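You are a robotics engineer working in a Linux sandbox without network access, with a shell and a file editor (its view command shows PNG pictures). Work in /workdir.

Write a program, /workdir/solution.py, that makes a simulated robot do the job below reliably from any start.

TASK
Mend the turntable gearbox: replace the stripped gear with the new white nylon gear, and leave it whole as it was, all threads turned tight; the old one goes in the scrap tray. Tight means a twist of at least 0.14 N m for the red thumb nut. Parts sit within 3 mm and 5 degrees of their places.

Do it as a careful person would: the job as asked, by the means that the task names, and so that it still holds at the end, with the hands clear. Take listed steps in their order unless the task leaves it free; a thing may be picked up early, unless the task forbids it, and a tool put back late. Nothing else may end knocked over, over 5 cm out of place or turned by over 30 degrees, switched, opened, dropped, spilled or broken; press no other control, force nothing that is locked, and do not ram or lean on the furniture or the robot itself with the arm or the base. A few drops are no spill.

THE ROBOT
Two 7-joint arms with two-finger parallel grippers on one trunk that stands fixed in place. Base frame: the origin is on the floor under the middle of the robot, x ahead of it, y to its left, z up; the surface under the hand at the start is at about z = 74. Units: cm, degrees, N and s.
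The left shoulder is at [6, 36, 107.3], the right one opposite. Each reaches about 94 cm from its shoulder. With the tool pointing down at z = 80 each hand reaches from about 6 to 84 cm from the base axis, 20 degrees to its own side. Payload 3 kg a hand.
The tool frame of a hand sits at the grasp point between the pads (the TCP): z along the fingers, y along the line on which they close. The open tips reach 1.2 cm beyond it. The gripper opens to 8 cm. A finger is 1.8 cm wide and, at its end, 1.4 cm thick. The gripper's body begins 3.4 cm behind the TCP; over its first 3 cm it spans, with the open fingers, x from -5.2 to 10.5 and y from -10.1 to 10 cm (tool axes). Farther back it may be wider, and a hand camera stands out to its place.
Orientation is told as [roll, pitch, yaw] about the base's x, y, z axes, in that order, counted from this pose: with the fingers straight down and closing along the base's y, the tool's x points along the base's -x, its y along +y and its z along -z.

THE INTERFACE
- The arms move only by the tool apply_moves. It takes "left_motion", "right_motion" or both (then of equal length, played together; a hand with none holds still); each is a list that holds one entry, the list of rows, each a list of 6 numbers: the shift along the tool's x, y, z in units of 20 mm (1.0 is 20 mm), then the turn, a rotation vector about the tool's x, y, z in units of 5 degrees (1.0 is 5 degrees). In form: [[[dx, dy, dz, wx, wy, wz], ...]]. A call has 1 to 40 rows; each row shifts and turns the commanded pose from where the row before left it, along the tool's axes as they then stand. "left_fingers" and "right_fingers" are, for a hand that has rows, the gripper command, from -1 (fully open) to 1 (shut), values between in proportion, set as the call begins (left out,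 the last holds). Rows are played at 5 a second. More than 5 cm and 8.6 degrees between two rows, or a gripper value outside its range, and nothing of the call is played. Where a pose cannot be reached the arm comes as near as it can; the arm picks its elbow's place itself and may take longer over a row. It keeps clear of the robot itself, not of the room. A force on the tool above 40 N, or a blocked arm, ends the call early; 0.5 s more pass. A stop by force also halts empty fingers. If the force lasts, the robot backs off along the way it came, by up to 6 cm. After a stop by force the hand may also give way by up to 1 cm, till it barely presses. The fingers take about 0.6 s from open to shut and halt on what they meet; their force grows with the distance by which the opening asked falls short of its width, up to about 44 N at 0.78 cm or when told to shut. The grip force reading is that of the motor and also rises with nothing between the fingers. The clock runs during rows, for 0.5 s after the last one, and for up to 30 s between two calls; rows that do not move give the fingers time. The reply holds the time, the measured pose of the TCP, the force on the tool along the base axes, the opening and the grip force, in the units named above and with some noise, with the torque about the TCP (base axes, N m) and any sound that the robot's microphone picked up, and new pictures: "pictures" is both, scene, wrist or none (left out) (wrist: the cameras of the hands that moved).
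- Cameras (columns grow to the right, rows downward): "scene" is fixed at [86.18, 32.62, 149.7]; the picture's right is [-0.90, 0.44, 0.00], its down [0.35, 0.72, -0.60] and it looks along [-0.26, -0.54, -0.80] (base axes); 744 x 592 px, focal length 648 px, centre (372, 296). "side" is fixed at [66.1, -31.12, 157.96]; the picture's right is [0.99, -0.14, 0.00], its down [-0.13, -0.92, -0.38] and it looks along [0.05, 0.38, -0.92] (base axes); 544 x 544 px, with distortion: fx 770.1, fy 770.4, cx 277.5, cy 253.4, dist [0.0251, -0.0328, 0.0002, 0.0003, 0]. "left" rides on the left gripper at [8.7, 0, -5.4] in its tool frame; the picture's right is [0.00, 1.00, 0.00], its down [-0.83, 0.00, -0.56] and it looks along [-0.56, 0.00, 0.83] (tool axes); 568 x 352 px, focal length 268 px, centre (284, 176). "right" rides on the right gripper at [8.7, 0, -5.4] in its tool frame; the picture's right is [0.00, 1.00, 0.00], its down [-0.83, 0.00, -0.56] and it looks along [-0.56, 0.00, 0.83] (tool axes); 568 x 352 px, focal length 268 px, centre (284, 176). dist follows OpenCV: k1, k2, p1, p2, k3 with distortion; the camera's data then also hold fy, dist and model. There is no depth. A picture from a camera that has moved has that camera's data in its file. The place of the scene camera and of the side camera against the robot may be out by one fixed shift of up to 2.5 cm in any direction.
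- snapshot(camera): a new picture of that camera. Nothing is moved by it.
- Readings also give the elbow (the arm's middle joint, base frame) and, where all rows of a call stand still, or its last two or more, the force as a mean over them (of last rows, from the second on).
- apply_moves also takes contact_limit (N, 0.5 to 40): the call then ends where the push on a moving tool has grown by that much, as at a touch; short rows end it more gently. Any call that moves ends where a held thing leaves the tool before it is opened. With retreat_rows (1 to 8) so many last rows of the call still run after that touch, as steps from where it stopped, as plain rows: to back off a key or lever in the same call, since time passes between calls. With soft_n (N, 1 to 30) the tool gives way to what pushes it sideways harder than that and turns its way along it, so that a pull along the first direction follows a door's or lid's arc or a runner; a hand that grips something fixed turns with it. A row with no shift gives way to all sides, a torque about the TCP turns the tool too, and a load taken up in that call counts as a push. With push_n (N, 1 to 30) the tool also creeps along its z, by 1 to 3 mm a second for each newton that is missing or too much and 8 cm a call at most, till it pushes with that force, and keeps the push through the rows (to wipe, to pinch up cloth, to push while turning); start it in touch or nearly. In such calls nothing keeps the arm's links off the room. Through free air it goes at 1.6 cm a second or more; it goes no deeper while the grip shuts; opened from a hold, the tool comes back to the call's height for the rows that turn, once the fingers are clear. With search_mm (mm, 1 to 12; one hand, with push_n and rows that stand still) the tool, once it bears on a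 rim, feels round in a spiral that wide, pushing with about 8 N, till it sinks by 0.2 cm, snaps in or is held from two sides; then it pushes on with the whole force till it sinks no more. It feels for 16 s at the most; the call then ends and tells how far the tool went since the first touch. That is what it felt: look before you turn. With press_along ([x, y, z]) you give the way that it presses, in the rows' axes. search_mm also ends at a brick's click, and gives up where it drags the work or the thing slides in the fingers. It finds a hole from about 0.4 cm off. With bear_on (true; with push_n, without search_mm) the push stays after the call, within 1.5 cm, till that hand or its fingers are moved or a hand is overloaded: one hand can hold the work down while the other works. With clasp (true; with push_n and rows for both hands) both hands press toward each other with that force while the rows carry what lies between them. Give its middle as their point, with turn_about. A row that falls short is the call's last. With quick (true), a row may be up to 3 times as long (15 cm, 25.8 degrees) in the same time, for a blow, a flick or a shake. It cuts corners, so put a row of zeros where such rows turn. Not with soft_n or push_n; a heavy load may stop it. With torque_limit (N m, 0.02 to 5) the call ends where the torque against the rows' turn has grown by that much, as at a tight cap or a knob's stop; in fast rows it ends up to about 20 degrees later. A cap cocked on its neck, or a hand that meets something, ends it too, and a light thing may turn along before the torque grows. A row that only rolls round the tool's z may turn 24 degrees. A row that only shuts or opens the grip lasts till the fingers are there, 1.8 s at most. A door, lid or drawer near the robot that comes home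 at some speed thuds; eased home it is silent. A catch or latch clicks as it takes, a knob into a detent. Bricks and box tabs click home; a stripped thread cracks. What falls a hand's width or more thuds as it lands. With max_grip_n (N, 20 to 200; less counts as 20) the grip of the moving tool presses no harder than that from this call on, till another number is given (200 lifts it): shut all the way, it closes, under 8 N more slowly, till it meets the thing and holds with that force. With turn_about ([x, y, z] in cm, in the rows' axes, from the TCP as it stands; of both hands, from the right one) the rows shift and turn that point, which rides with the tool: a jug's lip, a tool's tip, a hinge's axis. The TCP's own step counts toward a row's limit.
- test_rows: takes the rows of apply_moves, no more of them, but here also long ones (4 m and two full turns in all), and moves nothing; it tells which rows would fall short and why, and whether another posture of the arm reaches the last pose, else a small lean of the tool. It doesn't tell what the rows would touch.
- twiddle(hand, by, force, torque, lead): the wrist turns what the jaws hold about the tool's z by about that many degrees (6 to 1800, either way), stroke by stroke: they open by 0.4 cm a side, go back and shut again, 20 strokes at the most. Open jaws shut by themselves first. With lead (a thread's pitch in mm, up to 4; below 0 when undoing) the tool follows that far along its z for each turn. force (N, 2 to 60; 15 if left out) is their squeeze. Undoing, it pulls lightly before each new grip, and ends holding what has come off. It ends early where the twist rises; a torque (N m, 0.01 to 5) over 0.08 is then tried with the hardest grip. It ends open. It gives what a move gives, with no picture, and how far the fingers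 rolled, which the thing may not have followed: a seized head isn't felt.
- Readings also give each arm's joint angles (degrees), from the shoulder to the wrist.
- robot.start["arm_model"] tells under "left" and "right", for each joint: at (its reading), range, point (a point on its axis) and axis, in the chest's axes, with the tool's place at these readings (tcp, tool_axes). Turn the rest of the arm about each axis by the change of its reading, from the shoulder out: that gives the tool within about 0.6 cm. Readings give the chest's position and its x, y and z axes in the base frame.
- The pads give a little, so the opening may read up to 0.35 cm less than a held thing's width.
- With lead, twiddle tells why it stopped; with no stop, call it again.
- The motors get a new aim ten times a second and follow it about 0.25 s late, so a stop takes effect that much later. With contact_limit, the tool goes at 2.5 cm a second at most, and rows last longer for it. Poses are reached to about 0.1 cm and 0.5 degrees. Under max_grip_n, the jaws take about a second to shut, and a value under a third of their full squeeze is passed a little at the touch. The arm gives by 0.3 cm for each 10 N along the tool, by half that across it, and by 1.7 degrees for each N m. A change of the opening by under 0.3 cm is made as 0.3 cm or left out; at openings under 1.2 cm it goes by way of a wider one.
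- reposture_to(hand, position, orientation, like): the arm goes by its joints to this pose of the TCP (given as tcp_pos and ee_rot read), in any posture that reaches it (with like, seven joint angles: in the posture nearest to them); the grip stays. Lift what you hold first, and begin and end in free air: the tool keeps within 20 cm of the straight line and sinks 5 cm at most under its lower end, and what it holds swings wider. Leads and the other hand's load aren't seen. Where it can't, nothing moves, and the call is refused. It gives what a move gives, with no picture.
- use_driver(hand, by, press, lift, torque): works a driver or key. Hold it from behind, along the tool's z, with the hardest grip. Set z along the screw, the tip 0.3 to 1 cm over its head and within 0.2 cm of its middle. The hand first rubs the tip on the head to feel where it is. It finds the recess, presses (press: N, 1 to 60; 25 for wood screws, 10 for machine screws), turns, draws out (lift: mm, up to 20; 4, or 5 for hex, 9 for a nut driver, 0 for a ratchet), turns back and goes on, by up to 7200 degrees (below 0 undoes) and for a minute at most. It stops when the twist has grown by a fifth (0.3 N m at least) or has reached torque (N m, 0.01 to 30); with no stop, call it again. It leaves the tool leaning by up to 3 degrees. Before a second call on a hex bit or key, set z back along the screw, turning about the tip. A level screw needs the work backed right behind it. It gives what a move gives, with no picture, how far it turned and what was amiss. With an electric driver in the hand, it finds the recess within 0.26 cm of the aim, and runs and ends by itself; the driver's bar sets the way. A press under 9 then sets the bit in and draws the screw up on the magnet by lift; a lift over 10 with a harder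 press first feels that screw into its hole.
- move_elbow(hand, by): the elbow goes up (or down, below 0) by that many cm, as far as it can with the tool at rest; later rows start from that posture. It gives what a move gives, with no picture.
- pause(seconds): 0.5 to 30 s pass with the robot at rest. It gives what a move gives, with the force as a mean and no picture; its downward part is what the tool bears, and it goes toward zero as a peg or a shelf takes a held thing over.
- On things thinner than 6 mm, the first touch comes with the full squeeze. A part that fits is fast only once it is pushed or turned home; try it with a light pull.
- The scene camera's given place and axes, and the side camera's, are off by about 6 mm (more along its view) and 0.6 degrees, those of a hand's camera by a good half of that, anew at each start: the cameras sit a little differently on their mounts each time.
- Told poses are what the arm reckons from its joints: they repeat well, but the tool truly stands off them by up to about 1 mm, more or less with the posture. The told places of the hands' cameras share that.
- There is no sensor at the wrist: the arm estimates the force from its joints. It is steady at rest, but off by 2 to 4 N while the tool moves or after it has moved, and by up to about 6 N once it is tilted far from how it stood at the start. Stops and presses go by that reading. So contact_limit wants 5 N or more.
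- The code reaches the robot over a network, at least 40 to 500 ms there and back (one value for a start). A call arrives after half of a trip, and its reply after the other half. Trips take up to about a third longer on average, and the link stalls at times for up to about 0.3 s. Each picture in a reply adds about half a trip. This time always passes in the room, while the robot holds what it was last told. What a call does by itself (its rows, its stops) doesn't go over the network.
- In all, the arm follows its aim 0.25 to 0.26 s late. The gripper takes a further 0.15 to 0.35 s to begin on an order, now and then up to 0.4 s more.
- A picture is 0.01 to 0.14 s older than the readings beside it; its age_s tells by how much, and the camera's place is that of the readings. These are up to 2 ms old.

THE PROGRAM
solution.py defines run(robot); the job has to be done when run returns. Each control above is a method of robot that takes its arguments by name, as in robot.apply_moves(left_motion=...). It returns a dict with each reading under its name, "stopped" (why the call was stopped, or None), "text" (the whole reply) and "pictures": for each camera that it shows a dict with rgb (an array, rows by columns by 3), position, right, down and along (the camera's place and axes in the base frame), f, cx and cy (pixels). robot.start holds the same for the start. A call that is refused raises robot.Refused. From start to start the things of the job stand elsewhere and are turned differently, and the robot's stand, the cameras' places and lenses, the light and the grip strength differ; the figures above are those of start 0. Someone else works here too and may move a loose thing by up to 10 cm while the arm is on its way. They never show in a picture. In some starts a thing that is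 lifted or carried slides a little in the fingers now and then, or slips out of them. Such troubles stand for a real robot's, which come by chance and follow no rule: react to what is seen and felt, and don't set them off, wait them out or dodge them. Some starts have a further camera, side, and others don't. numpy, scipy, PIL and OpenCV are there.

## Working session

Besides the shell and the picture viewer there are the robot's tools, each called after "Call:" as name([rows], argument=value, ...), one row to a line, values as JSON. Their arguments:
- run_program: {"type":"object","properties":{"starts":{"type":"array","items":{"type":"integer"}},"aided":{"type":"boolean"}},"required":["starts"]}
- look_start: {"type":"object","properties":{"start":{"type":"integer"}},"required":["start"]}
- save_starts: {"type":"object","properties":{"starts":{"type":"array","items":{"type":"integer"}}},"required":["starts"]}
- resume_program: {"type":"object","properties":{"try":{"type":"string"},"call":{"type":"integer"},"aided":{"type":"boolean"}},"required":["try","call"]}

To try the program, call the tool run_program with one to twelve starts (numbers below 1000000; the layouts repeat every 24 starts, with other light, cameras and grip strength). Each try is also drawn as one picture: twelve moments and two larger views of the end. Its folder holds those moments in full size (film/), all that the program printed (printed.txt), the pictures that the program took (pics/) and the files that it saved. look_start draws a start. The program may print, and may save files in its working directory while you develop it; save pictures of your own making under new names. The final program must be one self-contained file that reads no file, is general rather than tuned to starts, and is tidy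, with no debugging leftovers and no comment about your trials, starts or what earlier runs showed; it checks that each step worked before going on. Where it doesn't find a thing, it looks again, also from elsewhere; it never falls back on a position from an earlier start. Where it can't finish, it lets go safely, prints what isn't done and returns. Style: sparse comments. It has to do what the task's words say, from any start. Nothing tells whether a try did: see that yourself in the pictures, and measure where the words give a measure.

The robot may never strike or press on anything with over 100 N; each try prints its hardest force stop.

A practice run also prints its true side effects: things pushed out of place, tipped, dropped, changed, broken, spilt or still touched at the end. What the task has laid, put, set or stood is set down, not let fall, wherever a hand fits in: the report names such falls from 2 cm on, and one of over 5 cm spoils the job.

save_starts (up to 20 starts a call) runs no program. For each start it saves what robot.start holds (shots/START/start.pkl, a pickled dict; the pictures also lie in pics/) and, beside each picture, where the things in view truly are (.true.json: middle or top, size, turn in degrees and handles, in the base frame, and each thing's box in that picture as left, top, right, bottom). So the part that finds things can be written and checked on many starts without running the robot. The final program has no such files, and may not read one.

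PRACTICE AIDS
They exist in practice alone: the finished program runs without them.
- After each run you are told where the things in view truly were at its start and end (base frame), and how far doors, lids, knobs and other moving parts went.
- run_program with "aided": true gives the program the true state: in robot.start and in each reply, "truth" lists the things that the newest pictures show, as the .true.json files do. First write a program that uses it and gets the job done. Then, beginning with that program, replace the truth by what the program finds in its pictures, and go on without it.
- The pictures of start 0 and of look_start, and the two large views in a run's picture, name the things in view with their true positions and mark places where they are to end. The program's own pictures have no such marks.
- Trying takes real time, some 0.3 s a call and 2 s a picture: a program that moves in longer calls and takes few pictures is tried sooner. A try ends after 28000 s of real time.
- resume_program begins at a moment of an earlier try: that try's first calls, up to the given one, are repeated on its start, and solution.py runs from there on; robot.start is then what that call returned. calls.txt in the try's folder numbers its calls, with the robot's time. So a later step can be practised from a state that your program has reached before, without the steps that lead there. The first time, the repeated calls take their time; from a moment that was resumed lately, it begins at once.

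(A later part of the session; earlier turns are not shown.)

Call:
run_program(starts=[1,0,3], aided=true)

```text
start 1: the program ran to its end; ended at 53 s after 40 calls; force stops 0; side effects: none; picture: runs/017_start1/film.png
truly, at the start (base frame, cm): gearbox case middle [66.6, -4.0, 77.4], turned -15.0 degrees; brass gear middle [63.2, -5.0, 78.4], turned -15.0 degrees; white nylon gear middle [78.6, 9.5, 75.0], turned 0.0 degrees; black gear middle [69.7, -6.7, 78.4], turned -15.0 degrees; gearbox cover middle [66.1, -5.8, 79.8], turned -15.0 degrees; red thumb nut middle [59.2, -3.9, 80.9], turned -15.0 degrees; red thumb nut middle [73.1, -7.6, 80.9], turned -15.0 degrees; stripped gear middle [66.4, -5.8, 78.4], turned -15.0 degrees; scrap tray top [71.9, -18.5, 74.4], turned -88.0 degrees; blue t-shirt middle [74.5, 28.4, 76.6], its own corners (two of the hem, then the upper outer ends) [[65.7, 33.1, 74.2], [77.3, 21.3, 74.2], [79.2, 23.5, 75.6], [72.3, 35.8, 74.1]], the middle of its top edge [85.2, 22.0, 74.8], 20% lying open; scrap tray middle [71.9, -18.5, 75.4], turned -88.0 degrees; orange t-shirt middle [76.5, -36.5, 76.6], its own corners (two of the hem, then the upper outer ends) [[77.9, -26.6, 74.2], [70.8, -41.6, 74.2], [73.5, -42.6, 75.6], [82.7, -31.9, 74.1]], the middle of its top edge [74.1, -48.8, 74.8], 20% lying open
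truly, at the end (base frame, cm): gearbox case middle [66.6, -4.0, 77.4], turned -15.0 degrees; brass gear middle [63.2, -5.0, 78.4], turned -15.0 degrees; white nylon gear middle [78.6, 9.5, 75.0], turned 0.0 degrees; black gear middle [69.7, -6.7, 78.4], turned -15.0 degrees; gearbox cover middle [66.1, -5.8, 79.8], turned -15.0 degrees; red thumb nut middle [59.2, -3.9, 80.9], turned -15.0 degrees; red thumb nut middle [73.1, -7.6, 80.9], turned -15.0 degrees; stripped gear middle [66.4, -5.8, 78.4], turned -15.0 degrees; scrap tray top [71.9, -18.5, 74.4], turned -88.0 degrees; scrap tray middle [71.9, -18.5, 75.4], turned -88.0 degrees; rack jaw middle [88.5, 7.5, 76.5], turned 165.0 degrees; orange t-shirt middle [76.5, -36.5, 76.6], its own corners (two of the hem, then the upper outer ends) [[77.9, -26.6, 74.2], [70.8, -41.6, 74.2], [73.5, -42.6, 75.6], [82.7, -31.9, 74.1]], the middle of its top edge [74.1, -48.8, 74.8], 20% lying open; blue t-shirt middle [74.5, 28.4, 76.6], its own corners (two of the hem, then the upper outer ends) [[65.7, 33.1, 74.2], [77.3, 21.3, 74.2], [79.2, 23.5, 75.6], [72.3, 35.8, 74.1]], the middle of its top edge [85.2, 22.0, 74.8], 20% lying open
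**options)
    ~~~~~~~~~^^^^^^^^^^^^^^^^^^^^^^^^^^^^
  File "solution.py", line 383, in move
    return self.play([self.aim + change * k for k in (t * t * (3 - 2 * t) if ease else t)], **options)
           ~~~~~~~~~^^^^^^^^^^^^^^^^^^^^^^^^^^^^^^^^^^^^^^^^^^^^^^^^^^^^^^^^^^^^^^^^^^^^^^^^^^^^^^^^^^
  File "solution.py", line 363, in play
    stopped = self.read(self.robot.apply_moves(**{self.name + '_motion': [rows]}, **options))['stopped']
                        ~~~~~~~~~~~~~~~~~~~~~~^^^^^^^^^^^^^^^^^^^^^^^^^^^^^^^^^^^^^^^^^^^^^^
  File "solution.py", line 1011, in call
    rep = f(**kw); _S['n'] += 1; _S['t'] = rep.get('time_s', _S['t'])
           ~~~~~~~~~~~~^^
Refused: row 7 steps farther than a row can; nothing moved

sim 53 real 30 calls 39 pics 12

start 0: the program ran to its end; ended at 54 s after 40 calls; force stops 0; side effects: none; picture: runs/017_start0/film.png
truly, at the start (base frame, cm): gearbox case middle [79.3, -4.3, 77.4], turned 3.0 degrees; brass gear middle [76.4, -6.3, 78.4], turned 3.0 degrees; white nylon gear middle [76.8, 10.8, 75.0], turned -8.0 degrees; black gear middle [83.1, -5.9, 78.4], turned 3.0 degrees; gearbox cover middle [79.4, -6.1, 79.8], turned 3.0 degrees; red thumb nut middle [72.2, -6.5, 80.9], turned 3.0 degrees; red thumb nut middle [86.6, -5.8, 80.9], turned 3.0 degrees; stripped gear middle [79.7, -6.1, 78.4], turned 3.0 degrees; scrap tray top [79.2, -19.2, 74.4], turned -90.0 degrees; blue t-shirt middle [74.5, 28.4, 76.6], its own corners (two of the hem, then the upper outer ends) [[65.7, 33.1, 74.2], [77.3, 21.3, 74.2], [79.2, 23.5, 75.6], [72.3, 35.8, 74.1]], the middle of its top edge [85.2, 22.0, 74.8], 20% lying open; rack jaw middle [88.5, 7.5, 76.5], turned 165.0 degrees; orange t-shirt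 middle [76.5, -36.5, 76.6], its own corners (two of the hem, then the upper outer ends) [[77.9, -26.6, 74.2], [70.8, -41.6, 74.2], [73.5, -42.6, 75.6], [82.7, -31.9, 74.1]], the middle of its top edge [74.1, -48.8, 74.8], 20% lying open; scrap tray middle [79.2, -19.2, 75.4], turned -90.0 degrees
truly, at the end (base frame, cm): gearbox case middle [79.3, -4.3, 77.4], turned 3.0 degrees; brass gear middle [76.4, -6.3, 78.4], turned 3.0 degrees; white nylon gear middle [76.8, 10.8, 75.0], turned -8.0 degrees; black gear middle [83.1, -5.9, 78.4], turned 3.0 degrees; gearbox cover middle [79.4, -6.1, 79.8], turned 3.0 degrees; red thumb nut middle [72.2, -6.5, 80.9], turned 3.0 degrees; red thumb nut middle [86.6, -5.8, 80.9], turned 3.0 degrees; stripped gear middle [79.7, -6.1, 78.4], turned 3.0 degrees; scrap tray top [79.2, -19.2, 74.4], turned -90.0 degrees; rack jaw middle [88.5, 7.5, 76.5], turned 165.0 degrees; scrap tray middle [79.2, -19.2, 75.4], turned -90.0 degrees; blue t-shirt middle [74.5, 28.4, 76.6], its own corners (two of the hem, then the upper outer ends) [[65.7, 33.1, 74.2], [77.3, 21.3, 74.2], [79.2, 23.5, 75.6], [72.3, 35.8, 74.1]], the middle of its top edge [85.2, 22.0, 74.8], 20% lying open; orange t-shirt middle [76.5, -36.5, 76.6], its own corners (two of the hem, then the upper outer ends) [[77.9, -26.6, 74.2], [70.8, -41.6, 74.2], [73.5, -42.6, 75.6], [82.7, -31.9, 74.1]], the middle of its top edge [74.1, -48.8, 74.8], 20% lying open
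**options)
    ~~~~~~~~~^^^^^^^^^^^^^^^^^^^^^^^^^^^^
  File "solution.py", line 383, in move
    return self.play([self.aim + change * k for k in (t * t * (3 - 2 * t) if ease else t)], **options)
           ~~~~~~~~~^^^^^^^^^^^^^^^^^^^^^^^^^^^^^^^^^^^^^^^^^^^^^^^^^^^^^^^^^^^^^^^^^^^^^^^^^^^^^^^^^^
  File "solution.py", line 363, in play
    stopped = self.read(self.robot.apply_moves(**{self.name + '_motion': [rows]}, **options))['stopped']
                        ~~~~~~~~~~~~~~~~~~~~~~^^^^^^^^^^^^^^^^^^^^^^^^^^^^^^^^^^^^^^^^^^^^^^
  File "solution.py", line 1011, in call
    rep = f(**kw); _S['n'] += 1; _S['t'] = rep.get('time_s', _S['t'])
           ~~~~~~~~~~~~^^
Refused: row 8 steps farther than a row can; nothing moved

sim 54 real 29 calls 39 pics 12

start 3: the program ran to its end; ended at 67 s after 40 calls; force stops 0; side effects: none; picture: runs/017_start3/film.png
truly, at the start (base frame, cm): gearbox case middle [62.1, 3.8, 77.4], turned 58.0 degrees; brass gear middle [62.1, 0.3, 78.4], turned 58.0 degrees; white nylon gear middle [77.9, 7.6, 75.0], turned 14.0 degrees; black gear middle [65.6, 6.0, 78.4], turned 58.0 degrees; gearbox cover middle [63.7, 2.8, 79.8], turned 58.0 degrees; red thumb nut middle [59.9, -3.3, 80.9], turned 58.0 degrees; red thumb nut middle [67.5, 9.0, 80.9], turned 58.0 degrees; stripped gear middle [63.8, 3.1, 78.4], turned 58.0 degrees; scrap tray top [71.8, -16.4, 74.4], turned -21.0 degrees; orange t-shirt middle [76.5, -36.5, 76.6], its own corners (two of the hem, then the upper outer ends) [[77.9, -26.6, 74.2], [70.8, -41.6, 74.2], [73.5, -42.6, 75.6], [82.7, -31.9, 74.1]], the middle of its top edge [74.1, -48.8, 74.8], 20% lying open; scrap tray middle [71.8, -16.4, 75.4], turned -21.0 degrees; blue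 t-shirt middle [74.5, 28.4, 76.6], its own corners (two of the hem, then the upper outer ends) [[65.7, 33.1, 74.2], [77.3, 21.3, 74.2], [79.2, 23.5, 75.6], [72.3, 35.8, 74.1]], the middle of its top edge [85.2, 22.0, 74.8], 20% lying open
truly, at the end (base frame, cm): gearbox case middle [62.1, 3.8, 77.4], turned 58.0 degrees; brass gear middle [62.1, 0.3, 78.4], turned 58.0 degrees; white nylon gear middle [77.9, 7.6, 75.0], turned 14.0 degrees; black gear middle [65.6, 6.0, 78.4], turned 58.0 degrees; gearbox cover middle [63.7, 2.8, 79.8], turned 58.0 degrees; red thumb nut middle [59.9, -3.3, 80.9], turned 58.0 degrees; red thumb nut middle [67.5, 9.0, 80.9], turned 58.0 degrees; stripped gear middle [63.8, 3.1, 78.4], turned 58.0 degrees; scrap tray top [71.8, -16.4, 74.4], turned -21.0 degrees; scrap tray middle [71.8, -16.4, 75.4], turned -21.0 degrees; rack jaw middle [88.5, 7.5, 76.5], turned 165.0 degrees; blue t-shirt middle [74.5, 28.4, 76.6], its own corners (two of the hem, then the upper outer ends) [[65.7, 33.1, 74.2], [77.3, 21.3, 74.2], [79.2, 23.5, 75.6], [72.3, 35.8, 74.1]], the middle of its top edge [85.2, 22.0, 74.8], 20% lying open; orange t-shirt middle [76.5, -36.5, 76.6], its own corners (two of the hem, then the upper outer ends) [[77.9, -26.6, 74.2], [70.8, -41.6, 74.2], [73.5, -42.6, 75.6], [82.7, -31.9, 74.1]], the middle of its top edge [74.1, -48.8, 74.8], 20% lying open
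**options)
    ~~~~~~~~~^^^^^^^^^^^^^^^^^^^^^^^^^^^^
  File "solution.py", line 383, in move
    return self.play([self.aim + change * k for k in (t * t * (3 - 2 * t) if ease else t)], **options)
           ~~~~~~~~~^^^^^^^^^^^^^^^^^^^^^^^^^^^^^^^^^^^^^^^^^^^^^^^^^^^^^^^^^^^^^^^^^^^^^^^^^^^^^^^^^^
  File "solution.py", line 363, in play
    stopped = self.read(self.robot.apply_moves(**{self.name + '_motion': [rows]}, **options))['stopped']
                        ~~~~~~~~~~~~~~~~~~~~~~^^^^^^^^^^^^^^^^^^^^^^^^^^^^^^^^^^^^^^^^^^^^^^
  File "solution.py", line 1011, in call
    rep = f(**kw); _S['n'] += 1; _S['t'] = rep.get('time_s', _S['t'])
           ~~~~~~~~~~~~^^
Refused: row 5 steps farther than a row can; nothing moved

sim 65 real 34 calls 39 pics 12
```

```bash
cd /workdir; wc -l src/*.py; cat dev/build.sh; cat src/b_move.py
```

```text
  295 src/a_see.py
  233 src/b_move.py
  467 src/c_job.py
   86 src/z_dev.py
 1081 total
#!/bin/sh
cd /workdir
if [ "$1" = final ]; then cat src/a_see.py src/b_move.py src/c_job.py > solution.py; else cat src/a_see.py src/b_move.py src/c_job.py src/z_dev.py > solution.py; fi
python -m py_compile solution.py && wc -l solution.py


# ---------------------------------------------------------------- moving

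DOWN = np.diag([-1.0, 1.0, -1.0])
CLEAR = TABLE + 11.5
REACH = 78.6
SWING = 120.0

# How a part is held: the jaws' opening to pass it, its width, and the TCP's height over its foot.
Grasp = namedtuple('Grasp', 'name opening width height')
NUT_GRASP = Grasp('nut', 3.6, 2.08, 1.5)
GEAR_GRASP = Grasp('gear', 2.8, 1.4, 2.15)
COVER_GRASP = Grasp('cover', 6.4, 4.38, 0.7)


class Trouble(Exception):
    pass


class Hand:
    def __init__(self, robot, name):
        self.robot, self.name = robot, name
        self.side = 1 if name == 'left' else -1
        self.shoulder = np.add(robot.start['chest position'], robot.start['arm_model'][name]['point'][0])[:2]
        self.eye = Eye()
        self.holding = None
        self.read(robot.start)
        self.aim = self.pose.copy()

    def read(self, reply):
        place = reply[self.name + '_tcp_pos']
        roll, pitch, yaw = reply[self.name + '_ee_rot']
        wrist = reply[self.name + '_joint angles'][6]
        self.pose = np.array([*place, wrap(yaw, self.bearing(place) + self.side * wrist), pitch, roll])
        self.width = reply[self.name + '_grip_width']
        self.force = np.array(reply[self.name + '_force'])
        return reply

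    def bearing(self, xy):
        return heading(np.subtract(xy[:2], self.shoulder))

    def distance(self, xy):
        return gap(xy, self.shoulder)

    def mid_yaw(self, xy):
        """The yaw at which the wrist has as much room either way."""
        return self.bearing(xy) - 45 * self.side

    def yaw_along(self, xy, yaw):
        """The one of yaw and its opposite that suits the wrist, looking outward if it can."""
        return wrap(yaw, self.bearing(xy) - 20 * self.side, 180)

    def within_reach(self, xy, reach=REACH):
        return self.shoulder + (xy[:2] - self.shoulder) * min(1.0, reach / self.distance(xy))

    def play(self, poses, opening=None, **options):
        """Run through poses, one a row. Returns whether a limit among the options ended it early."""
        for first in range(0, len(poses), 40):
            rows, last = [], self.aim
            for pose in poses[first:first + 40]:
                a, b = turned(*last[3:]) @ DOWN, turned(*pose[3:]) @ DOWN
                turn = Rotation.from_matrix(a.T @ b).as_rotvec(degrees=True)
                rows.append([float(v) for v in (*((pose[:3] - last[:3]) @ a / 2), *(turn / 5))])
                last = pose
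            if opening is not None:
                options[self.name + '_fingers'] = float(1 - opening / 4)
            stopped = self.read(self.robot.apply_moves(**{self.name + '_motion': [rows]}, **options))['stopped']
            self.aim = self.pose.copy() if stopped or 'push_n' in options else np.array(last, float)
            self.check_hold()
            if stopped and not {'contact_limit', 'torque_limit', 'push_n'} & set(options):
                raise Trouble('the %s hand was stopped: %s' % (self.name, stopped))
            if stopped:
                return True
        return False

    def check_hold(self):
        if self.holding and self.width < self.holding.width - 0.6:
            lost, self.holding = self.holding, None
            raise Trouble('the %s slipped out of the %s hand' % (lost.name, self.name))

    def move(self, pose, step=3.0, turn=20.0, ease=False, **options):
        change = pose - self.aim
        if np.abs([*change[4:], *pose[4:]]).max() > 0.05:
            turn = min(turn, 7.0)
        count = max(np.linalg.norm(change[:3]) / step, np.abs(change[3:]).sum() / turn, 0.5)
        t = np.linspace(0, 1, int(np.ceil(count * (1.5 if ease else 1))) + 1)[1:]
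        return self.play([self.aim + change * k for k in (t * t * (3 - 2 * t) if ease else t)], **options)

    def shift(self, dz=0.0, dyaw=0.0, **options):
        return self.move(self.aim + [0, 0, dz, dyaw, 0, 0], **options)

    def to_height(self, z, **options):
        return self.shift(z - self.aim[2], **options)

    def travel(self, pose, **options):
        """Up to a clear height, then over to a pose at least as high."""
        if self.aim[2] < CLEAR - 0.2:
            self.to_height(CLEAR, step=2.0, ease=True)
        self.move(pose, ease=True, **options)
        if np.linalg.norm(self.pose[:3] - pose[:3]) > 1.5:
            self.aim = self.pose.copy()
            raise Trouble('the %s hand fell short of its aim' % self.name)

    def settle(self, pose, tolerance=0.025):
        """Come to a pose closely; little hops free the joints' friction."""
        self.move(pose, step=1.0)
        for _ in range(6):
            error = self.pose - pose
            if np.hypot(*error[:2]) < tolerance and abs(error[2]) < 0.08 and np.abs(error[3:]).max() < 0.3:
                break
            self.aim += 0.6 * error
            self.play([pose + [0, 0, dz, 0, 0, 0] for dz in (0.25, 0.1, 0)])

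    def lower(self, z):
        """Down through what ought to be free air."""
        for _ in range(2):
            if not self.to_height(z, step=0.5, contact_limit=10) or self.pose[2] < z + 0.15:
                return
        raise Trouble('the %s hand met something on its way down' % self.name)

    def touch(self, z):
        """Down till the hand bears on something, to z at the most. Returns the height reached."""
        for _ in range(4):
            before = self.pose[2]
            if not self.to_height(z, step=0.12, contact_limit=6) or self.pose[2] > before - 0.15:
                break
        return self.pose[2]

    def jaws(self, opening, **options):
        self.play([self.aim.copy()], opening, **options)

    def grip(self, grasp, force=30):
        self.jaws(0, max_grip_n=force)
        if self.width > grasp.width + 0.2:
            self.jaws(0)
        if abs(self.width - grasp.width) > 0.25:
            self.jaws(grasp.opening)
            raise Trouble('the %s hand missed the %s' % (self.name, grasp.name))
        self.holding = grasp

    def release(self):
        grasp, self.holding = self.holding, None
        self.jaws(grasp.opening)
        if self.width < grasp.opening - 0.3:
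            self.jaws(grasp.opening)

    def twiddle(self, **options):
        grasp, self.holding = self.holding, None
        stopped = self.read(self.robot.twiddle(hand=self.name, **options))['stopped']
        self.aim = self.pose.copy()
        if abs(self.width - grasp.width) < 0.25:
            self.holding = grasp
        return stopped

    def look(self):
        self.read(self.robot.pause(seconds=0.5))
        reply = self.robot.snapshot(camera=self.name)
        self.check_hold()
        return View(reply['pictures'][self.name], self.eye)

    def park(self):
        home = pose_at(self.shoulder + [42, -2 * self.side], TABLE + 24, -20 * self.side)
        if np.linalg.norm(self.aim[:3] - home[:3]) > 2:
            self.travel(home)


# ---------------------------------------------------------------- room on the table

CELL, CORNER, CELLS = 0.5, np.array([35.0, -65.0]), (150, 260)
LOW, TALL = TABLE + 4.3, TABLE + 8.7
CASE_PLAN = np.array([[x, y, 0] for x in (-8.5, 8.5) for y in (-3.4, 3.4)])
MOTOR_PLAN = np.array([[x, y, 0] for x in (-6.5, -3.5) for y in (3.0, 7.0)])
COVER_PLAN = np.array([[x, y, 0] for x in (-8.5, 8.5) for y in (-2.2, 2.2)])


def paint(image, points, value):
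    cv2.fillConvexPoly(image, cv2.convexHull(np.clip(np.round(points), -2000, 2000).astype(np.int32)), value)


def cell_of(points):
    return (points[..., :2] - CORNER) / CELL


class Room:
    """Where clutter stands: all that no picture shows to be in front of bare table or of a known thing."""

    def __init__(self, views, known):
        grid = CORNER + CELL * np.moveaxis(np.indices(CELLS), 0, 2)
        empty = np.zeros((2, *CELLS), bool)
        for view in views:
            bare = cv2.morphologyEx(view.masks['wood'].astype(np.uint8), cv2.MORPH_OPEN, np.ones((3, 3), np.uint8))
            for points in known:
                paint(bare, view.project(points), 1)
            for level, z in enumerate((TABLE + 0.3, LOW)):
                empty[level] |= view.sample(bare, view.project(np.dstack([grid, np.full(CELLS, z)]))) > 0.5
        _, labels, stats, _ = cv2.connectedComponentsWithStats(empty[0].astype(np.uint8))
        top = np.zeros(CELLS, np.uint8)
        paint(top, np.argwhere(labels == 1 + np.argmax(stats[1:, cv2.CC_STAT_AREA]))[:, ::-1], 1)
        self.inland = cv2.distanceTransform(top, cv2.DIST_L2, 5) * CELL
        self.clutter = ~empty & (self.inland > 1.5)
        self.clutter[1] &= cv2.dilate(self.clutter[0].astype(np.uint8), np.ones((5, 5), np.uint8)) > 0

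    def with_things(self, low, tall=()):
        """Distances to the nearest obstacle near the table top and at the height of the gearbox's cover."""
        fields = []
        for clutter, things in zip(self.clutter, (low, tall)):
            free = (~clutter).astype(np.uint8)
            for points in things:
                paint(free, cell_of(points)[:, ::-1], 0)
            fields.append(cv2.distanceTransform(free, cv2.DIST_L2, 5) * CELL)
        return fields


def value_at(field, points):
    index = np.clip(np.round(cell_of(points)).astype(int), 0, np.array(CELLS) - 1)
    return field[index[..., 0], index[..., 1]]


def crowding(fields, spots, z, yaw, pitch, opening):
    """How far the hand would come too near to things, at each of some spots."""
    body = np.array([[x, y, 3.4] for x in np.linspace(-10.5, 5.2, 11) for y in np.linspace(-10.1, 10.1, 15)])
    weight = np.where((np.abs(body[:, 0]) > 4.5) & (np.abs(body[:, 1]) > 5), 0.15, 1.0)
    fingers = np.array([[x, s * (opening / 2 + y), h] for x in (-1, 1) for s in (-1, 1)
                        for y, h in ((0, -0.7), (1.5, -0.7), (2.8, 1.5))])
    weight = np.concatenate([weight, np.full(len(fingers), 5.0)])
    points = placed(np.vstack([body, fingers]), np.array([0, 0, z, yaw, pitch, 0]))
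    heights = points[:, 2]
    if heights[:len(body)].min() < TABLE + 0.8:
        return np.full(len(spots), np.inf)
    xy = spots[:, None, :2] + points[:, :2]
    room = np.where(heights < LOW, value_at(fields[0], xy), value_at(fields[1], xy))
    return np.maximum(1.3 - room, 0) @ (weight * (heights < TALL))
```

```bash
cd /workdir; cat src/c_job.py
```

```text
# ---------------------------------------------------------------- the job

# A part that stands loose on the table for a while: how it is held and how it is found.
Part = namedtuple('Part', 'name grasp find')
NEW_GEAR = Part('new gear', GEAR_GRASP, new_gears)
NUTS = {stud: Part(name, NUT_GRASP, loose_nuts) for stud, name in zip(STUDS, ('first nut', 'second nut'))}

PITCH = 0.1
TIGHT = 0.22
STUD_TOP = 6.8


class Job:
    def __init__(self, robot):
        self.left, self.right = self.hands = [Hand(robot, name) for name in ('left', 'right')]
        self.case = self.home = self.tray = self.room = None
        self.views = []
        self.seated = set(STUDS)
        self.loose = {}
        self.cover_grip = None

    def use(self, hand):
        for other in self.hands:
            if other is not hand:
                other.park()
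        return hand

    def nearest(self, xy):
        return min(self.hands, key=lambda hand: hand.distance(xy))

    def case_shapes(self):
        return BODY + [shape for stud in self.seated for shape in seated_nut(stud)]

    # ------------------------------------------------------------ looking

    def survey(self, wider=False):
        spots = [(58, 32), (72, 22), (58, 18), (58, 4)] + [(72, 6), (48, 12), (72, 40)] * wider
        self.views = []
        for hand in self.hands:
            if hand.holding is not COVER_GRASP:
                self.use(hand)
                for x, y in spots:
                    hand.travel(pose_at((x, y * hand.side), TABLE + 26))
                    self.views.append(hand.look())
        self.map_table()

    def map_table(self):
        case, tray = find_case(self.views, self.case_shapes()), find_tray(self.views)
        if case is None or tray is None:
            raise Trouble('the %s is not in sight' % ('gearbox' if case is None else 'scrap tray'))
        self.case, self.tray = case, tray
        known = [placed(plate(19, 8.6, 3.8, 1), case), placed(plate(19, 6.2, 8.2, 1), case),
                 placed(plate(4.6, 6, 3.4, 1) + [-5, 5, 0], case), placed(plate(13, 10.5, 3.2, 1), tray)]
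        for part, pose in self.loose.items():
            found = self.identify(part, self.views)
            self.loose[part] = pose if found is None else found
        known += [placed(cylinder(2.6, 0, 2.4), pose) for pose in self.loose.values()]
        self.room = Room(self.views, known)

    def identify(self, part, views):
        """Where a loose part stands, leaving out its twin and the nuts on the gearbox."""
        twins = [pose for other, pose in self.loose.items() if other is not part and other.find is part.find]
        found = []
        for view in views:
            nuts = [view.hit(view.project(placed([[stud, 0, NUT_Z + 1]], self.case)), TABLE + 1)[0] for stud in self.seated]
            found += [f for f in part.find(view) if all(gap(f[0], other) > 1.5 for other in twins + nuts)]
        return best_of(found, 0)

    def calibrate(self):
        """Learn how each camera sits on its hand, from pictures taken while the hand turns over the gearbox."""
        for hand in self.hands:
            self.use(hand)
            xy = hand.within_reach(self.case, 76.5)
            views = []
            for turn in (105, 35, -35, -105):
                hand.travel(pose_at(xy, CLEAR + 0.5, hand.mid_yaw(xy) + turn * hand.side))
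                views.append(hand.look())
            guess = find_case(views, BODY)
            for pose in [self.case] + [guess] * (guess is not None):
                hand.eye.mount = np.zeros(6)
                pose, score = fit(views, self.case_shapes(), pose, FLAT, (24, 24, 16, 16, 12, 8, 8, 4, 4, 2, 2), True)
                if score > 0.65:
                    self.case = pose_at(pose, yaw=wrap(pose[3], self.case[3], 180))
                    break
            else:
                hand.eye.mount = np.zeros(6)
                raise Trouble('the gearbox does not match in the %s camera' % hand.name)

    def locate(self, hand):
        """Measure the gearbox's pose from straight above it. Returns the picture."""
        self.use(hand)
        for _ in range(4):
            xy = hand.within_reach(self.case)
            hand.travel(pose_at(xy, CLEAR + 0.5, hand.yaw_along(xy, self.case[3])))
            view = hand.look()
            pose = best_of([fit([view], self.case_shapes(), self.case, FLAT, reaches)
                            for reaches in ((4, 4, 2, 2), (16, 12, 8, 4, 2, 2))], 0.55)
            if pose is None:
                self.survey()
                self.use(hand)
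                continue
            moved, self.case = gap(pose, self.case), pose
            if moved < 0.6:
                return view
        raise Trouble('the gearbox cannot be located')

    # ------------------------------------------------------------ planning

    def fields(self, without=None, case=True, tray=True):
        low = [placed(cylinder(1.8, 0), pose) for part, pose in self.loose.items() if part is not without]
        low += [placed(TRAY[0].points, self.tray)] * tray
        low += [placed(CASE_PLAN, self.case), placed(MOTOR_PLAN, self.case)] * case
        return self.room.with_things(low, [placed(COVER_PLAN, self.case)] * case)

    def approach(self, hand, xy, z, opening, fields, pitch=None):
        """The least crowded pose of the hand at a spot, and its cost. It leans, by pitch only, where reach asks it."""
        lean = max(0.0, (hand.distance(xy) - REACH) / 0.29)
        options = []
        for yaw in hand.mid_yaw(xy) + np.arange(-135, 136, 7.5):
            outward = np.cos(np.radians(yaw - hand.bearing(xy)))
            tilt = -lean / (outward or 1e-9) if pitch is None else pitch
            if abs(tilt) <= 32:
                cost = crowding(fields, np.array([xy[:2]]), z, yaw, tilt, opening)[0]
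                options.append((cost + 0.02 * abs(tilt) + 0.002 * abs(yaw - hand.bearing(xy)),
                                np.array([xy[0], xy[1], z, yaw, tilt, 0])))
        return min(options, key=lambda o: o[0]) if options else (np.inf, None)

    def free_spot(self, near, grasp, users):
        """A spot near a place where each of some (hand, pitch) can work at the table."""
        fields = self.fields()
        spots = near[:2] + np.array(list(itertools.product(np.arange(-36, 36.1, 1.5), repeat=2)))
        keep = (value_at(fields[0], spots) > 4.0) & (value_at(self.room.inland, spots) > 3.5)
        for hand, _ in users:
            reach = np.linalg.norm(spots - hand.shoulder, axis=1)
            keep &= (reach > 48) & (reach < REACH - 2)
        spots = spots[keep]
        if not len(spots):
            raise Trouble('there is no free spot on the table')
        cost = 0.1 * np.linalg.norm(spots - near[:2], axis=1)
        cost += 0.3 * np.maximum(6 - value_at(self.room.inland, spots), 0) + 0.3 * np.maximum(5.5 - value_at(fields[0], spots), 0)
        for hand, pitch in users:
            cost += 2 * np.min([crowding(fields, spots, TABLE + grasp.height, hand.mid_yaw(near) + turn, pitch, grasp.opening + 1)
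                                for turn in range(-105, 106, 15)], axis=0)
        return spots[np.argmin(cost)]

    def workable(self, pose, reach):
        return (all(hand.distance(pose) < reach for hand in self.hands) and
                all(self.nearest(along(pose, stud)).distance(along(pose, stud)) < reach for stud in STUDS))

    def work_place(self):
        """The nearest place to which the gearbox can slide so that both hands can work on it."""
        field = self.fields(case=False)[0]
        plan = np.array([[x, y, 0] for x in np.linspace(-8.5, 8.5, 9) for y in (-3.4, 0, 3.4)] + [*MOTOR_PLAN])
        plan = placed(plan, self.case)
        room = min(2.0, value_at(field, plan).min() - 0.3)
        options = []
        for shift in itertools.product(np.arange(-18, 18.1, 0.5), repeat=2):
            shift = np.array([*shift, 0])
            if self.workable(self.case + [*shift, 0, 0, 0], REACH - 1):
                way = plan + np.linspace(0, 1, 12)[:, None, None] * shift
                squeeze = np.maximum(room - value_at(field, way), 0).max()
                overhang = (value_at(self.room.inland, plan + shift) < 1).sum()
                if overhang <= 6:
                    options.append((np.linalg.norm(shift) + 10 * squeeze + overhang, shift))
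        if not options:
            raise Trouble('there is no room for the gearbox within reach')
        return self.case + [*min(options, key=lambda o: o[0])[1], 0, 0, 0]

    # ------------------------------------------------------------ loose parts

    def sight(self, hand, part):
        """Hover over a loose part till it is seen under the hand. Returns the pose in which to take it."""
        grasp = part.grasp
        for _ in range(5):
            pose = self.approach(hand, self.loose[part], TABLE + grasp.height, grasp.opening, self.fields(part))[1]
            if pose is None:
                raise Trouble('the %s is out of reach' % part.name)
            self.use(hand).travel(np.array([*pose[:2], CLEAR, *pose[3:]]), opening=grasp.opening)
            found = self.identify(part, [hand.look()])
            if found is None:
                raise Trouble('the %s is not where it was' % part.name)
            self.loose[part] = found
            if gap(found, pose) < 1.0:
                return np.array([*found[:2], *pose[2:]])
        raise Trouble('the %s cannot be located' % part.name)

    def pick(self, hand, part):
        """Take a loose part. Returns its pose as the fingers shut on it."""
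        pose = self.sight(hand, part)
        above = pose + [0, 0, 2.2, 0, 0, 0]
        hand.move(np.array([*pose[:2], *hand.aim[2:]]))
        hand.lower(above[2])
        found = self.identify(part, [hand.look()])
        if found is not None and gap(found, pose) > 0.5:
            self.loose[part] = found
            raise Trouble('the %s has been moved' % part.name)
        hand.lower(pose[2] + 0.3)
        hand.settle(pose, 0.04)
        hand.grip(part.grasp)
        hand.part = part
        return self.loose.pop(part)

    def set_down(self, hand, xy, floor, fields):
        """Stand what a hand holds on a surface, and let go."""
        grasp = hand.holding
        z = floor + grasp.height
        pose = self.approach(hand, xy, z, grasp.opening, fields, hand.aim[4] * (abs(hand.aim[4]) > 1.5))[1]
        hand.travel(np.array([*pose[:2], CLEAR, *pose[3:]]))
        hand.lower(z + 1.0)
        if hand.touch(z - 0.7) < z - 0.6:
            raise Trouble('the %s found nothing to stand on' % grasp.name)
        hand.release()
        hand.to_height(hand.aim[2] + 2.5, step=0.8)

    def put_aside(self, hand, part, users=()):
        pitch = hand.aim[4] * (abs(hand.aim[4]) > 1.5)
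        spot = self.free_spot(hand.pose, part.grasp, [(hand, pitch)] + [(other, 0.0) for other in users])
        self.loose[part] = pose_at(spot)
        self.set_down(hand, spot, TABLE, self.fields(part))

    def bring(self, part, hand):
        """Have a loose part stand where a hand can take it upright."""
        for _ in range(3):
            xy, grasp = self.loose[part], part.grasp
            costs = [self.approach(h, xy, TABLE + grasp.height, grasp.opening, self.fields(part))[0] for h in self.hands]
            if hand.distance(xy) < REACH - 0.5 and costs[self.hands.index(hand)] < min(costs) + 2:
                return
            free = [h for h in self.hands if not h.holding]
            porter = min(free, key=lambda h: costs[self.hands.index(h)])
            self.pick(porter, part)
            self.put_aside(porter, part, [hand])
        raise Trouble('the %s cannot be brought within reach' % part.name)

    # ------------------------------------------------------------ steps

    def prepare(self):
        self.loose = {}
        self.survey()
        self.calibrate()
        gear = self.identify(NEW_GEAR, self.views)
        if gear is None:
            raise Trouble('the new gear is not in sight')
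        case, self.loose[NEW_GEAR] = self.case, gear
        self.map_table()
        self.case = case

    def slide_case(self, goal):
        """Ease the gearbox over the table by its cover, which the nuts hold."""
        hand = min(self.hands, key=lambda h: max(h.distance(self.case), h.distance(goal)))
        self.locate(hand)
        x = min(np.arange(-4, 4.1, 0.25), key=lambda x: abs(x + 0.5) + 10 * max(
            0, max(hand.distance(along(p, x)) for p in (self.case, goal)) - REACH - 0.7))
        yaw = hand.yaw_along(self.case, self.case[3])
        hand.travel(pose_at(along(self.case, x), CLEAR, yaw), opening=COVER_GRASP.opening)
        hand.lower(TABLE + COVER_Z + COVER_GRASP.height)
        hand.grip(COVER_GRASP, 200)
        start, lifted = hand.pose[2], hand.aim[2] + 0.6
        try:
            hand.to_height(lifted, step=0.2)
            hand.move(pose_at(along(goal, x), lifted, yaw + wrap(goal[3] - self.case[3])), step=0.6, turn=2.0, ease=True)
            self.case = goal.copy()
        finally:
            hand.to_height(start, step=0.2)
            if hand.holding:
                hand.release()
        self.locate(hand)

    def draw_near(self):
        for _ in range(3):
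            if self.workable(self.case, REACH):
                if self.home is not None:
                    self.calibrate()
                return
            goal = self.work_place()
            if self.home is None:
                self.home = self.case.copy()
            self.slide_case(goal)
        raise Trouble('the gearbox stays out of reach')

    def stroke(self, hand, xy, z, sense, force, first=False):
        """Take a fresh grip on a nut with the wrist wound back. Sense is 1 to undo, -1 to tighten."""
        if hand.holding:
            hand.release()
        hand.move(pose_at(xy, z, hand.mid_yaw(xy) - sense * SWING))
        hand.grip(NUT_GRASP, force)

    def over_nut(self, stud, z, sense):
        hand = self.nearest(along(self.case, stud))
        self.locate(hand)
        xy = along(self.case, stud)
        hand.travel(pose_at(xy, CLEAR, hand.mid_yaw(xy) - sense * SWING), opening=NUT_GRASP.opening)
        hand.lower(z + 0.3)
        hand.settle(pose_at(xy, z, hand.aim[3]), 0.05)
        return hand, xy

    def take_nut_off(self, stud):
        z = TABLE + NUT_Z + NUT_GRASP.height
        hand, xy = self.over_nut(stud, z, 1)
        rise = PITCH * 2 * SWING / 360
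        hand.grip(NUT_GRASP, 200)
        hand.shift(0, 40, turn=5.0)
        hand.shift(rise, 2 * SWING - 40)
        for k in range(1, 8):
            self.stroke(hand, xy, z + k * rise, 1, 25)
            hand.shift(rise, 2 * SWING)
        for _ in range(6):
            if not hand.holding:
                hand.grip(NUT_GRASP, 25)
            if 'come off' in (hand.twiddle(by=-720, force=25, lead=-10 * PITCH) or '') and hand.holding:
                break
        else:
            raise Trouble('the %s does not come off' % NUTS[stud].name)
        hand.move(pose_at(hand.aim, hand.aim[2] + 1.0, hand.aim[3]), step=0.25)
        self.seated.discard(stud)
        self.put_aside(hand, NUTS[stud])
        self.sight(hand, NUTS[stud])

    def take_cover_off(self):
        hand = self.left
        self.locate(hand)
        x = -0.8 * np.cos(np.radians(hand.aim[3] - self.case[3]))
        pose = pose_at(along(self.case, x), TABLE + COVER_Z + COVER_GRASP.height, hand.yaw_along(self.case, self.case[3]))
        hand.travel(np.array([*pose[:2], CLEAR, *pose[3:]]), opening=COVER_GRASP.opening)
        hand.lower(pose[2] + 0.3)
        hand.settle(pose, 0.04)
        hand.grip(COVER_GRASP)
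        self.cover_grip = (hand.pose[:3] - self.case[:3]) @ turned(self.case[3])
        hand.shift(1.8, step=0.2)
        self.locate(hand)

    def scrap_old_gear(self):
        hand = self.right
        self.locate(hand)
        pose = pose_at(along(self.case, AXLE), TABLE + DECK + GEAR_GRASP.height, hand.yaw_along(self.case, self.case[3]))
        hand.travel(np.array([*pose[:2], CLEAR, *pose[3:]]), opening=GEAR_GRASP.opening)
        hand.lower(pose[2] + 0.3)
        hand.settle(pose, 0.04)
        hand.grip(GEAR_GRASP)
        hand.shift(3.2, step=0.4)
        for _ in range(4):
            xy = hand.within_reach(self.tray)
            hand.travel(pose_at(xy, CLEAR + 2, hand.yaw_along(xy, hand.bearing(xy))))
            tray = find_tray([hand.look()])
            if tray is None:
                self.survey()
                continue
            moved, self.tray = gap(tray, self.tray), tray
            if moved < 1.0:
                break
        self.set_down(hand, hand.within_reach(self.tray), TABLE + 0.4, self.fields(tray=False))

    def in_hand(self, hand, view, drop):
        """Where the bore of a held gear appears, in the hand's axes."""
        pose, contrast = find_bore(view, pose_at(hand.pose, hand.pose[2] - drop), 0.7)
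        return (pose[:3] - hand.pose[:3]) @ turned(hand.pose[3]) if contrast > 0.08 else None

    def seat(self, hand, pose, hover):
        """Lower a held part over its pins, feeling for them if it lands on top."""
        for _ in range(3):
            hand.move(np.array([*pose[:2], *hand.aim[2:3], *pose[3:]]))
            hand.lower(hover + 0.3)
            hand.settle(np.array([*pose[:2], hover, *pose[3:]]))
            if hand.touch(pose[2] - 0.25) < pose[2] + 0.2:
                return
            hand.play([hand.aim.copy()] * 3, push_n=8, search_mm=5)
            if hand.pose[2] < pose[2] + 0.2 or hand.touch(pose[2] - 0.25) < pose[2] + 0.2:
                return
            hand.to_height(hover + 0.5, step=0.3)
        raise Trouble('the %s does not go home' % hand.holding.name)

    def fit_new_gear(self):
        hand = self.right
        self.bring(NEW_GEAR, hand)
        gear = self.pick(hand, NEW_GEAR)
        offset = (gear[:3] - hand.pose[:3]) @ turned(hand.pose[3])
        teeth = gear[3] - hand.pose[3]
        first = self.in_hand(hand, hand.look(), -offset[2])
        now = self.in_hand(hand, self.locate(hand), -offset[2])
        if first is not None and now is not None:
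            offset[:2] = offset[0] + now[0] - first[0], now[1]
        yaw = wrap(self.case[3] - teeth, hand.aim[3], 360 / TEETH)
        place = placed([AXLE, 0, DECK], self.case) - turned(yaw) @ offset
        self.seat(hand, pose_at(place, place[2], yaw), place[2] + 2.8)
        hand.release()
        hand.shift(2.0, step=0.5)

    def put_cover_on(self):
        hand = self.left
        self.locate(hand)
        place = placed(self.cover_grip * [1, 0, 1], self.case)
        self.seat(hand, pose_at(place, place[2], hand.yaw_along(self.case, self.case[3])), place[2] + 1.7)
        hand.release()
        hand.shift(2.0, step=0.5)

    def start_nut(self, hand, stud):
        """Set a held nut on its stud and turn it till a pull shows that the thread has caught."""
        for _ in range(4):
            self.locate(hand)
            xy = along(self.case, stud)
            z = TABLE + STUD_TOP + hand.drop
            hand.travel(pose_at(xy, CLEAR, hand.mid_yaw(xy) + SWING))
            hand.lower(z + 0.8)
            hand.settle(pose_at(xy, z + 0.5, hand.aim[3]))
            if hand.touch(z - 0.6) < z - 0.45:
                continue
            hand.shift(-0.1)
            hand.shift(-PITCH * 2 * SWING / 360, -2 * SWING, turn=10.0)
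            low = hand.aim[2]
            hand.to_height(hand.pose[2] + 0.4, step=0.1)
            caught = hand.aim[2] - hand.pose[2] > 0.18
            if caught:
                hand.to_height(low + 0.1, step=0.15)
                return xy
        raise Trouble('the %s does not catch its thread' % NUTS[stud].name)

    def put_nut_on(self, stud):
        part = NUTS[stud]
        hand = self.nearest(along(self.case, stud))
        self.bring(part, hand)
        self.pick(hand, part)
        hand.drop = hand.pose[2] - TABLE
        xy = self.start_nut(hand, stud)
        self.seated.add(stud)
        z, seat = hand.pose[2], TABLE + NUT_Z + NUT_GRASP.height
        fall = PITCH * 2 * SWING / 360
        for _ in range(16):
            self.stroke(hand, xy, z, -1, 20)
            z = max(z - fall, seat - 0.05)
            if not hand.shift(z - hand.aim[2], -2 * SWING, torque_limit=0.1):
                continue
            self.stroke(hand, xy, z, -1, 200)
            if hand.shift(0, -100, turn=2.5, torque_limit=TIGHT):
                hand.shift(0, -3, turn=1.5)
                hand.release()
                hand.shift(2.0, step=0.5)
                return
        raise Trouble('the %s does not get tight' % part.name)

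    def put_back(self):
        if self.home is not None:
            self.slide_case(self.home)

    def finish(self):
        for hand in self.hands:
            hand.to_height(max(hand.aim[2], CLEAR))
        for hand in self.hands:
            hand.park()


def run(robot):
    job = Job(robot)
    steps = [('find the parts', job.prepare), ('bring the gearbox within reach', job.draw_near)]
    steps += [('take the %s off' % NUTS[stud].name, lambda stud=stud: job.take_nut_off(stud)) for stud in STUDS]
    steps += [('fetch the new gear', lambda: job.bring(NEW_GEAR, job.right)), ('take the cover off', job.take_cover_off),
              ('scrap the stripped gear', job.scrap_old_gear), ('fit the new gear', job.fit_new_gear),
              ('put the cover on', job.put_cover_on)]
    steps += [('put the %s on' % NUTS[stud].name, lambda stud=stud: job.put_nut_on(stud)) for stud in STUDS]
    steps += [('put the gearbox back', job.put_back)]
    for name, step in steps:
        try:
            step()
        except Trouble as trouble:
            print('Not done: %s (%s)' % (name, trouble))
            break
    job.finish()
```

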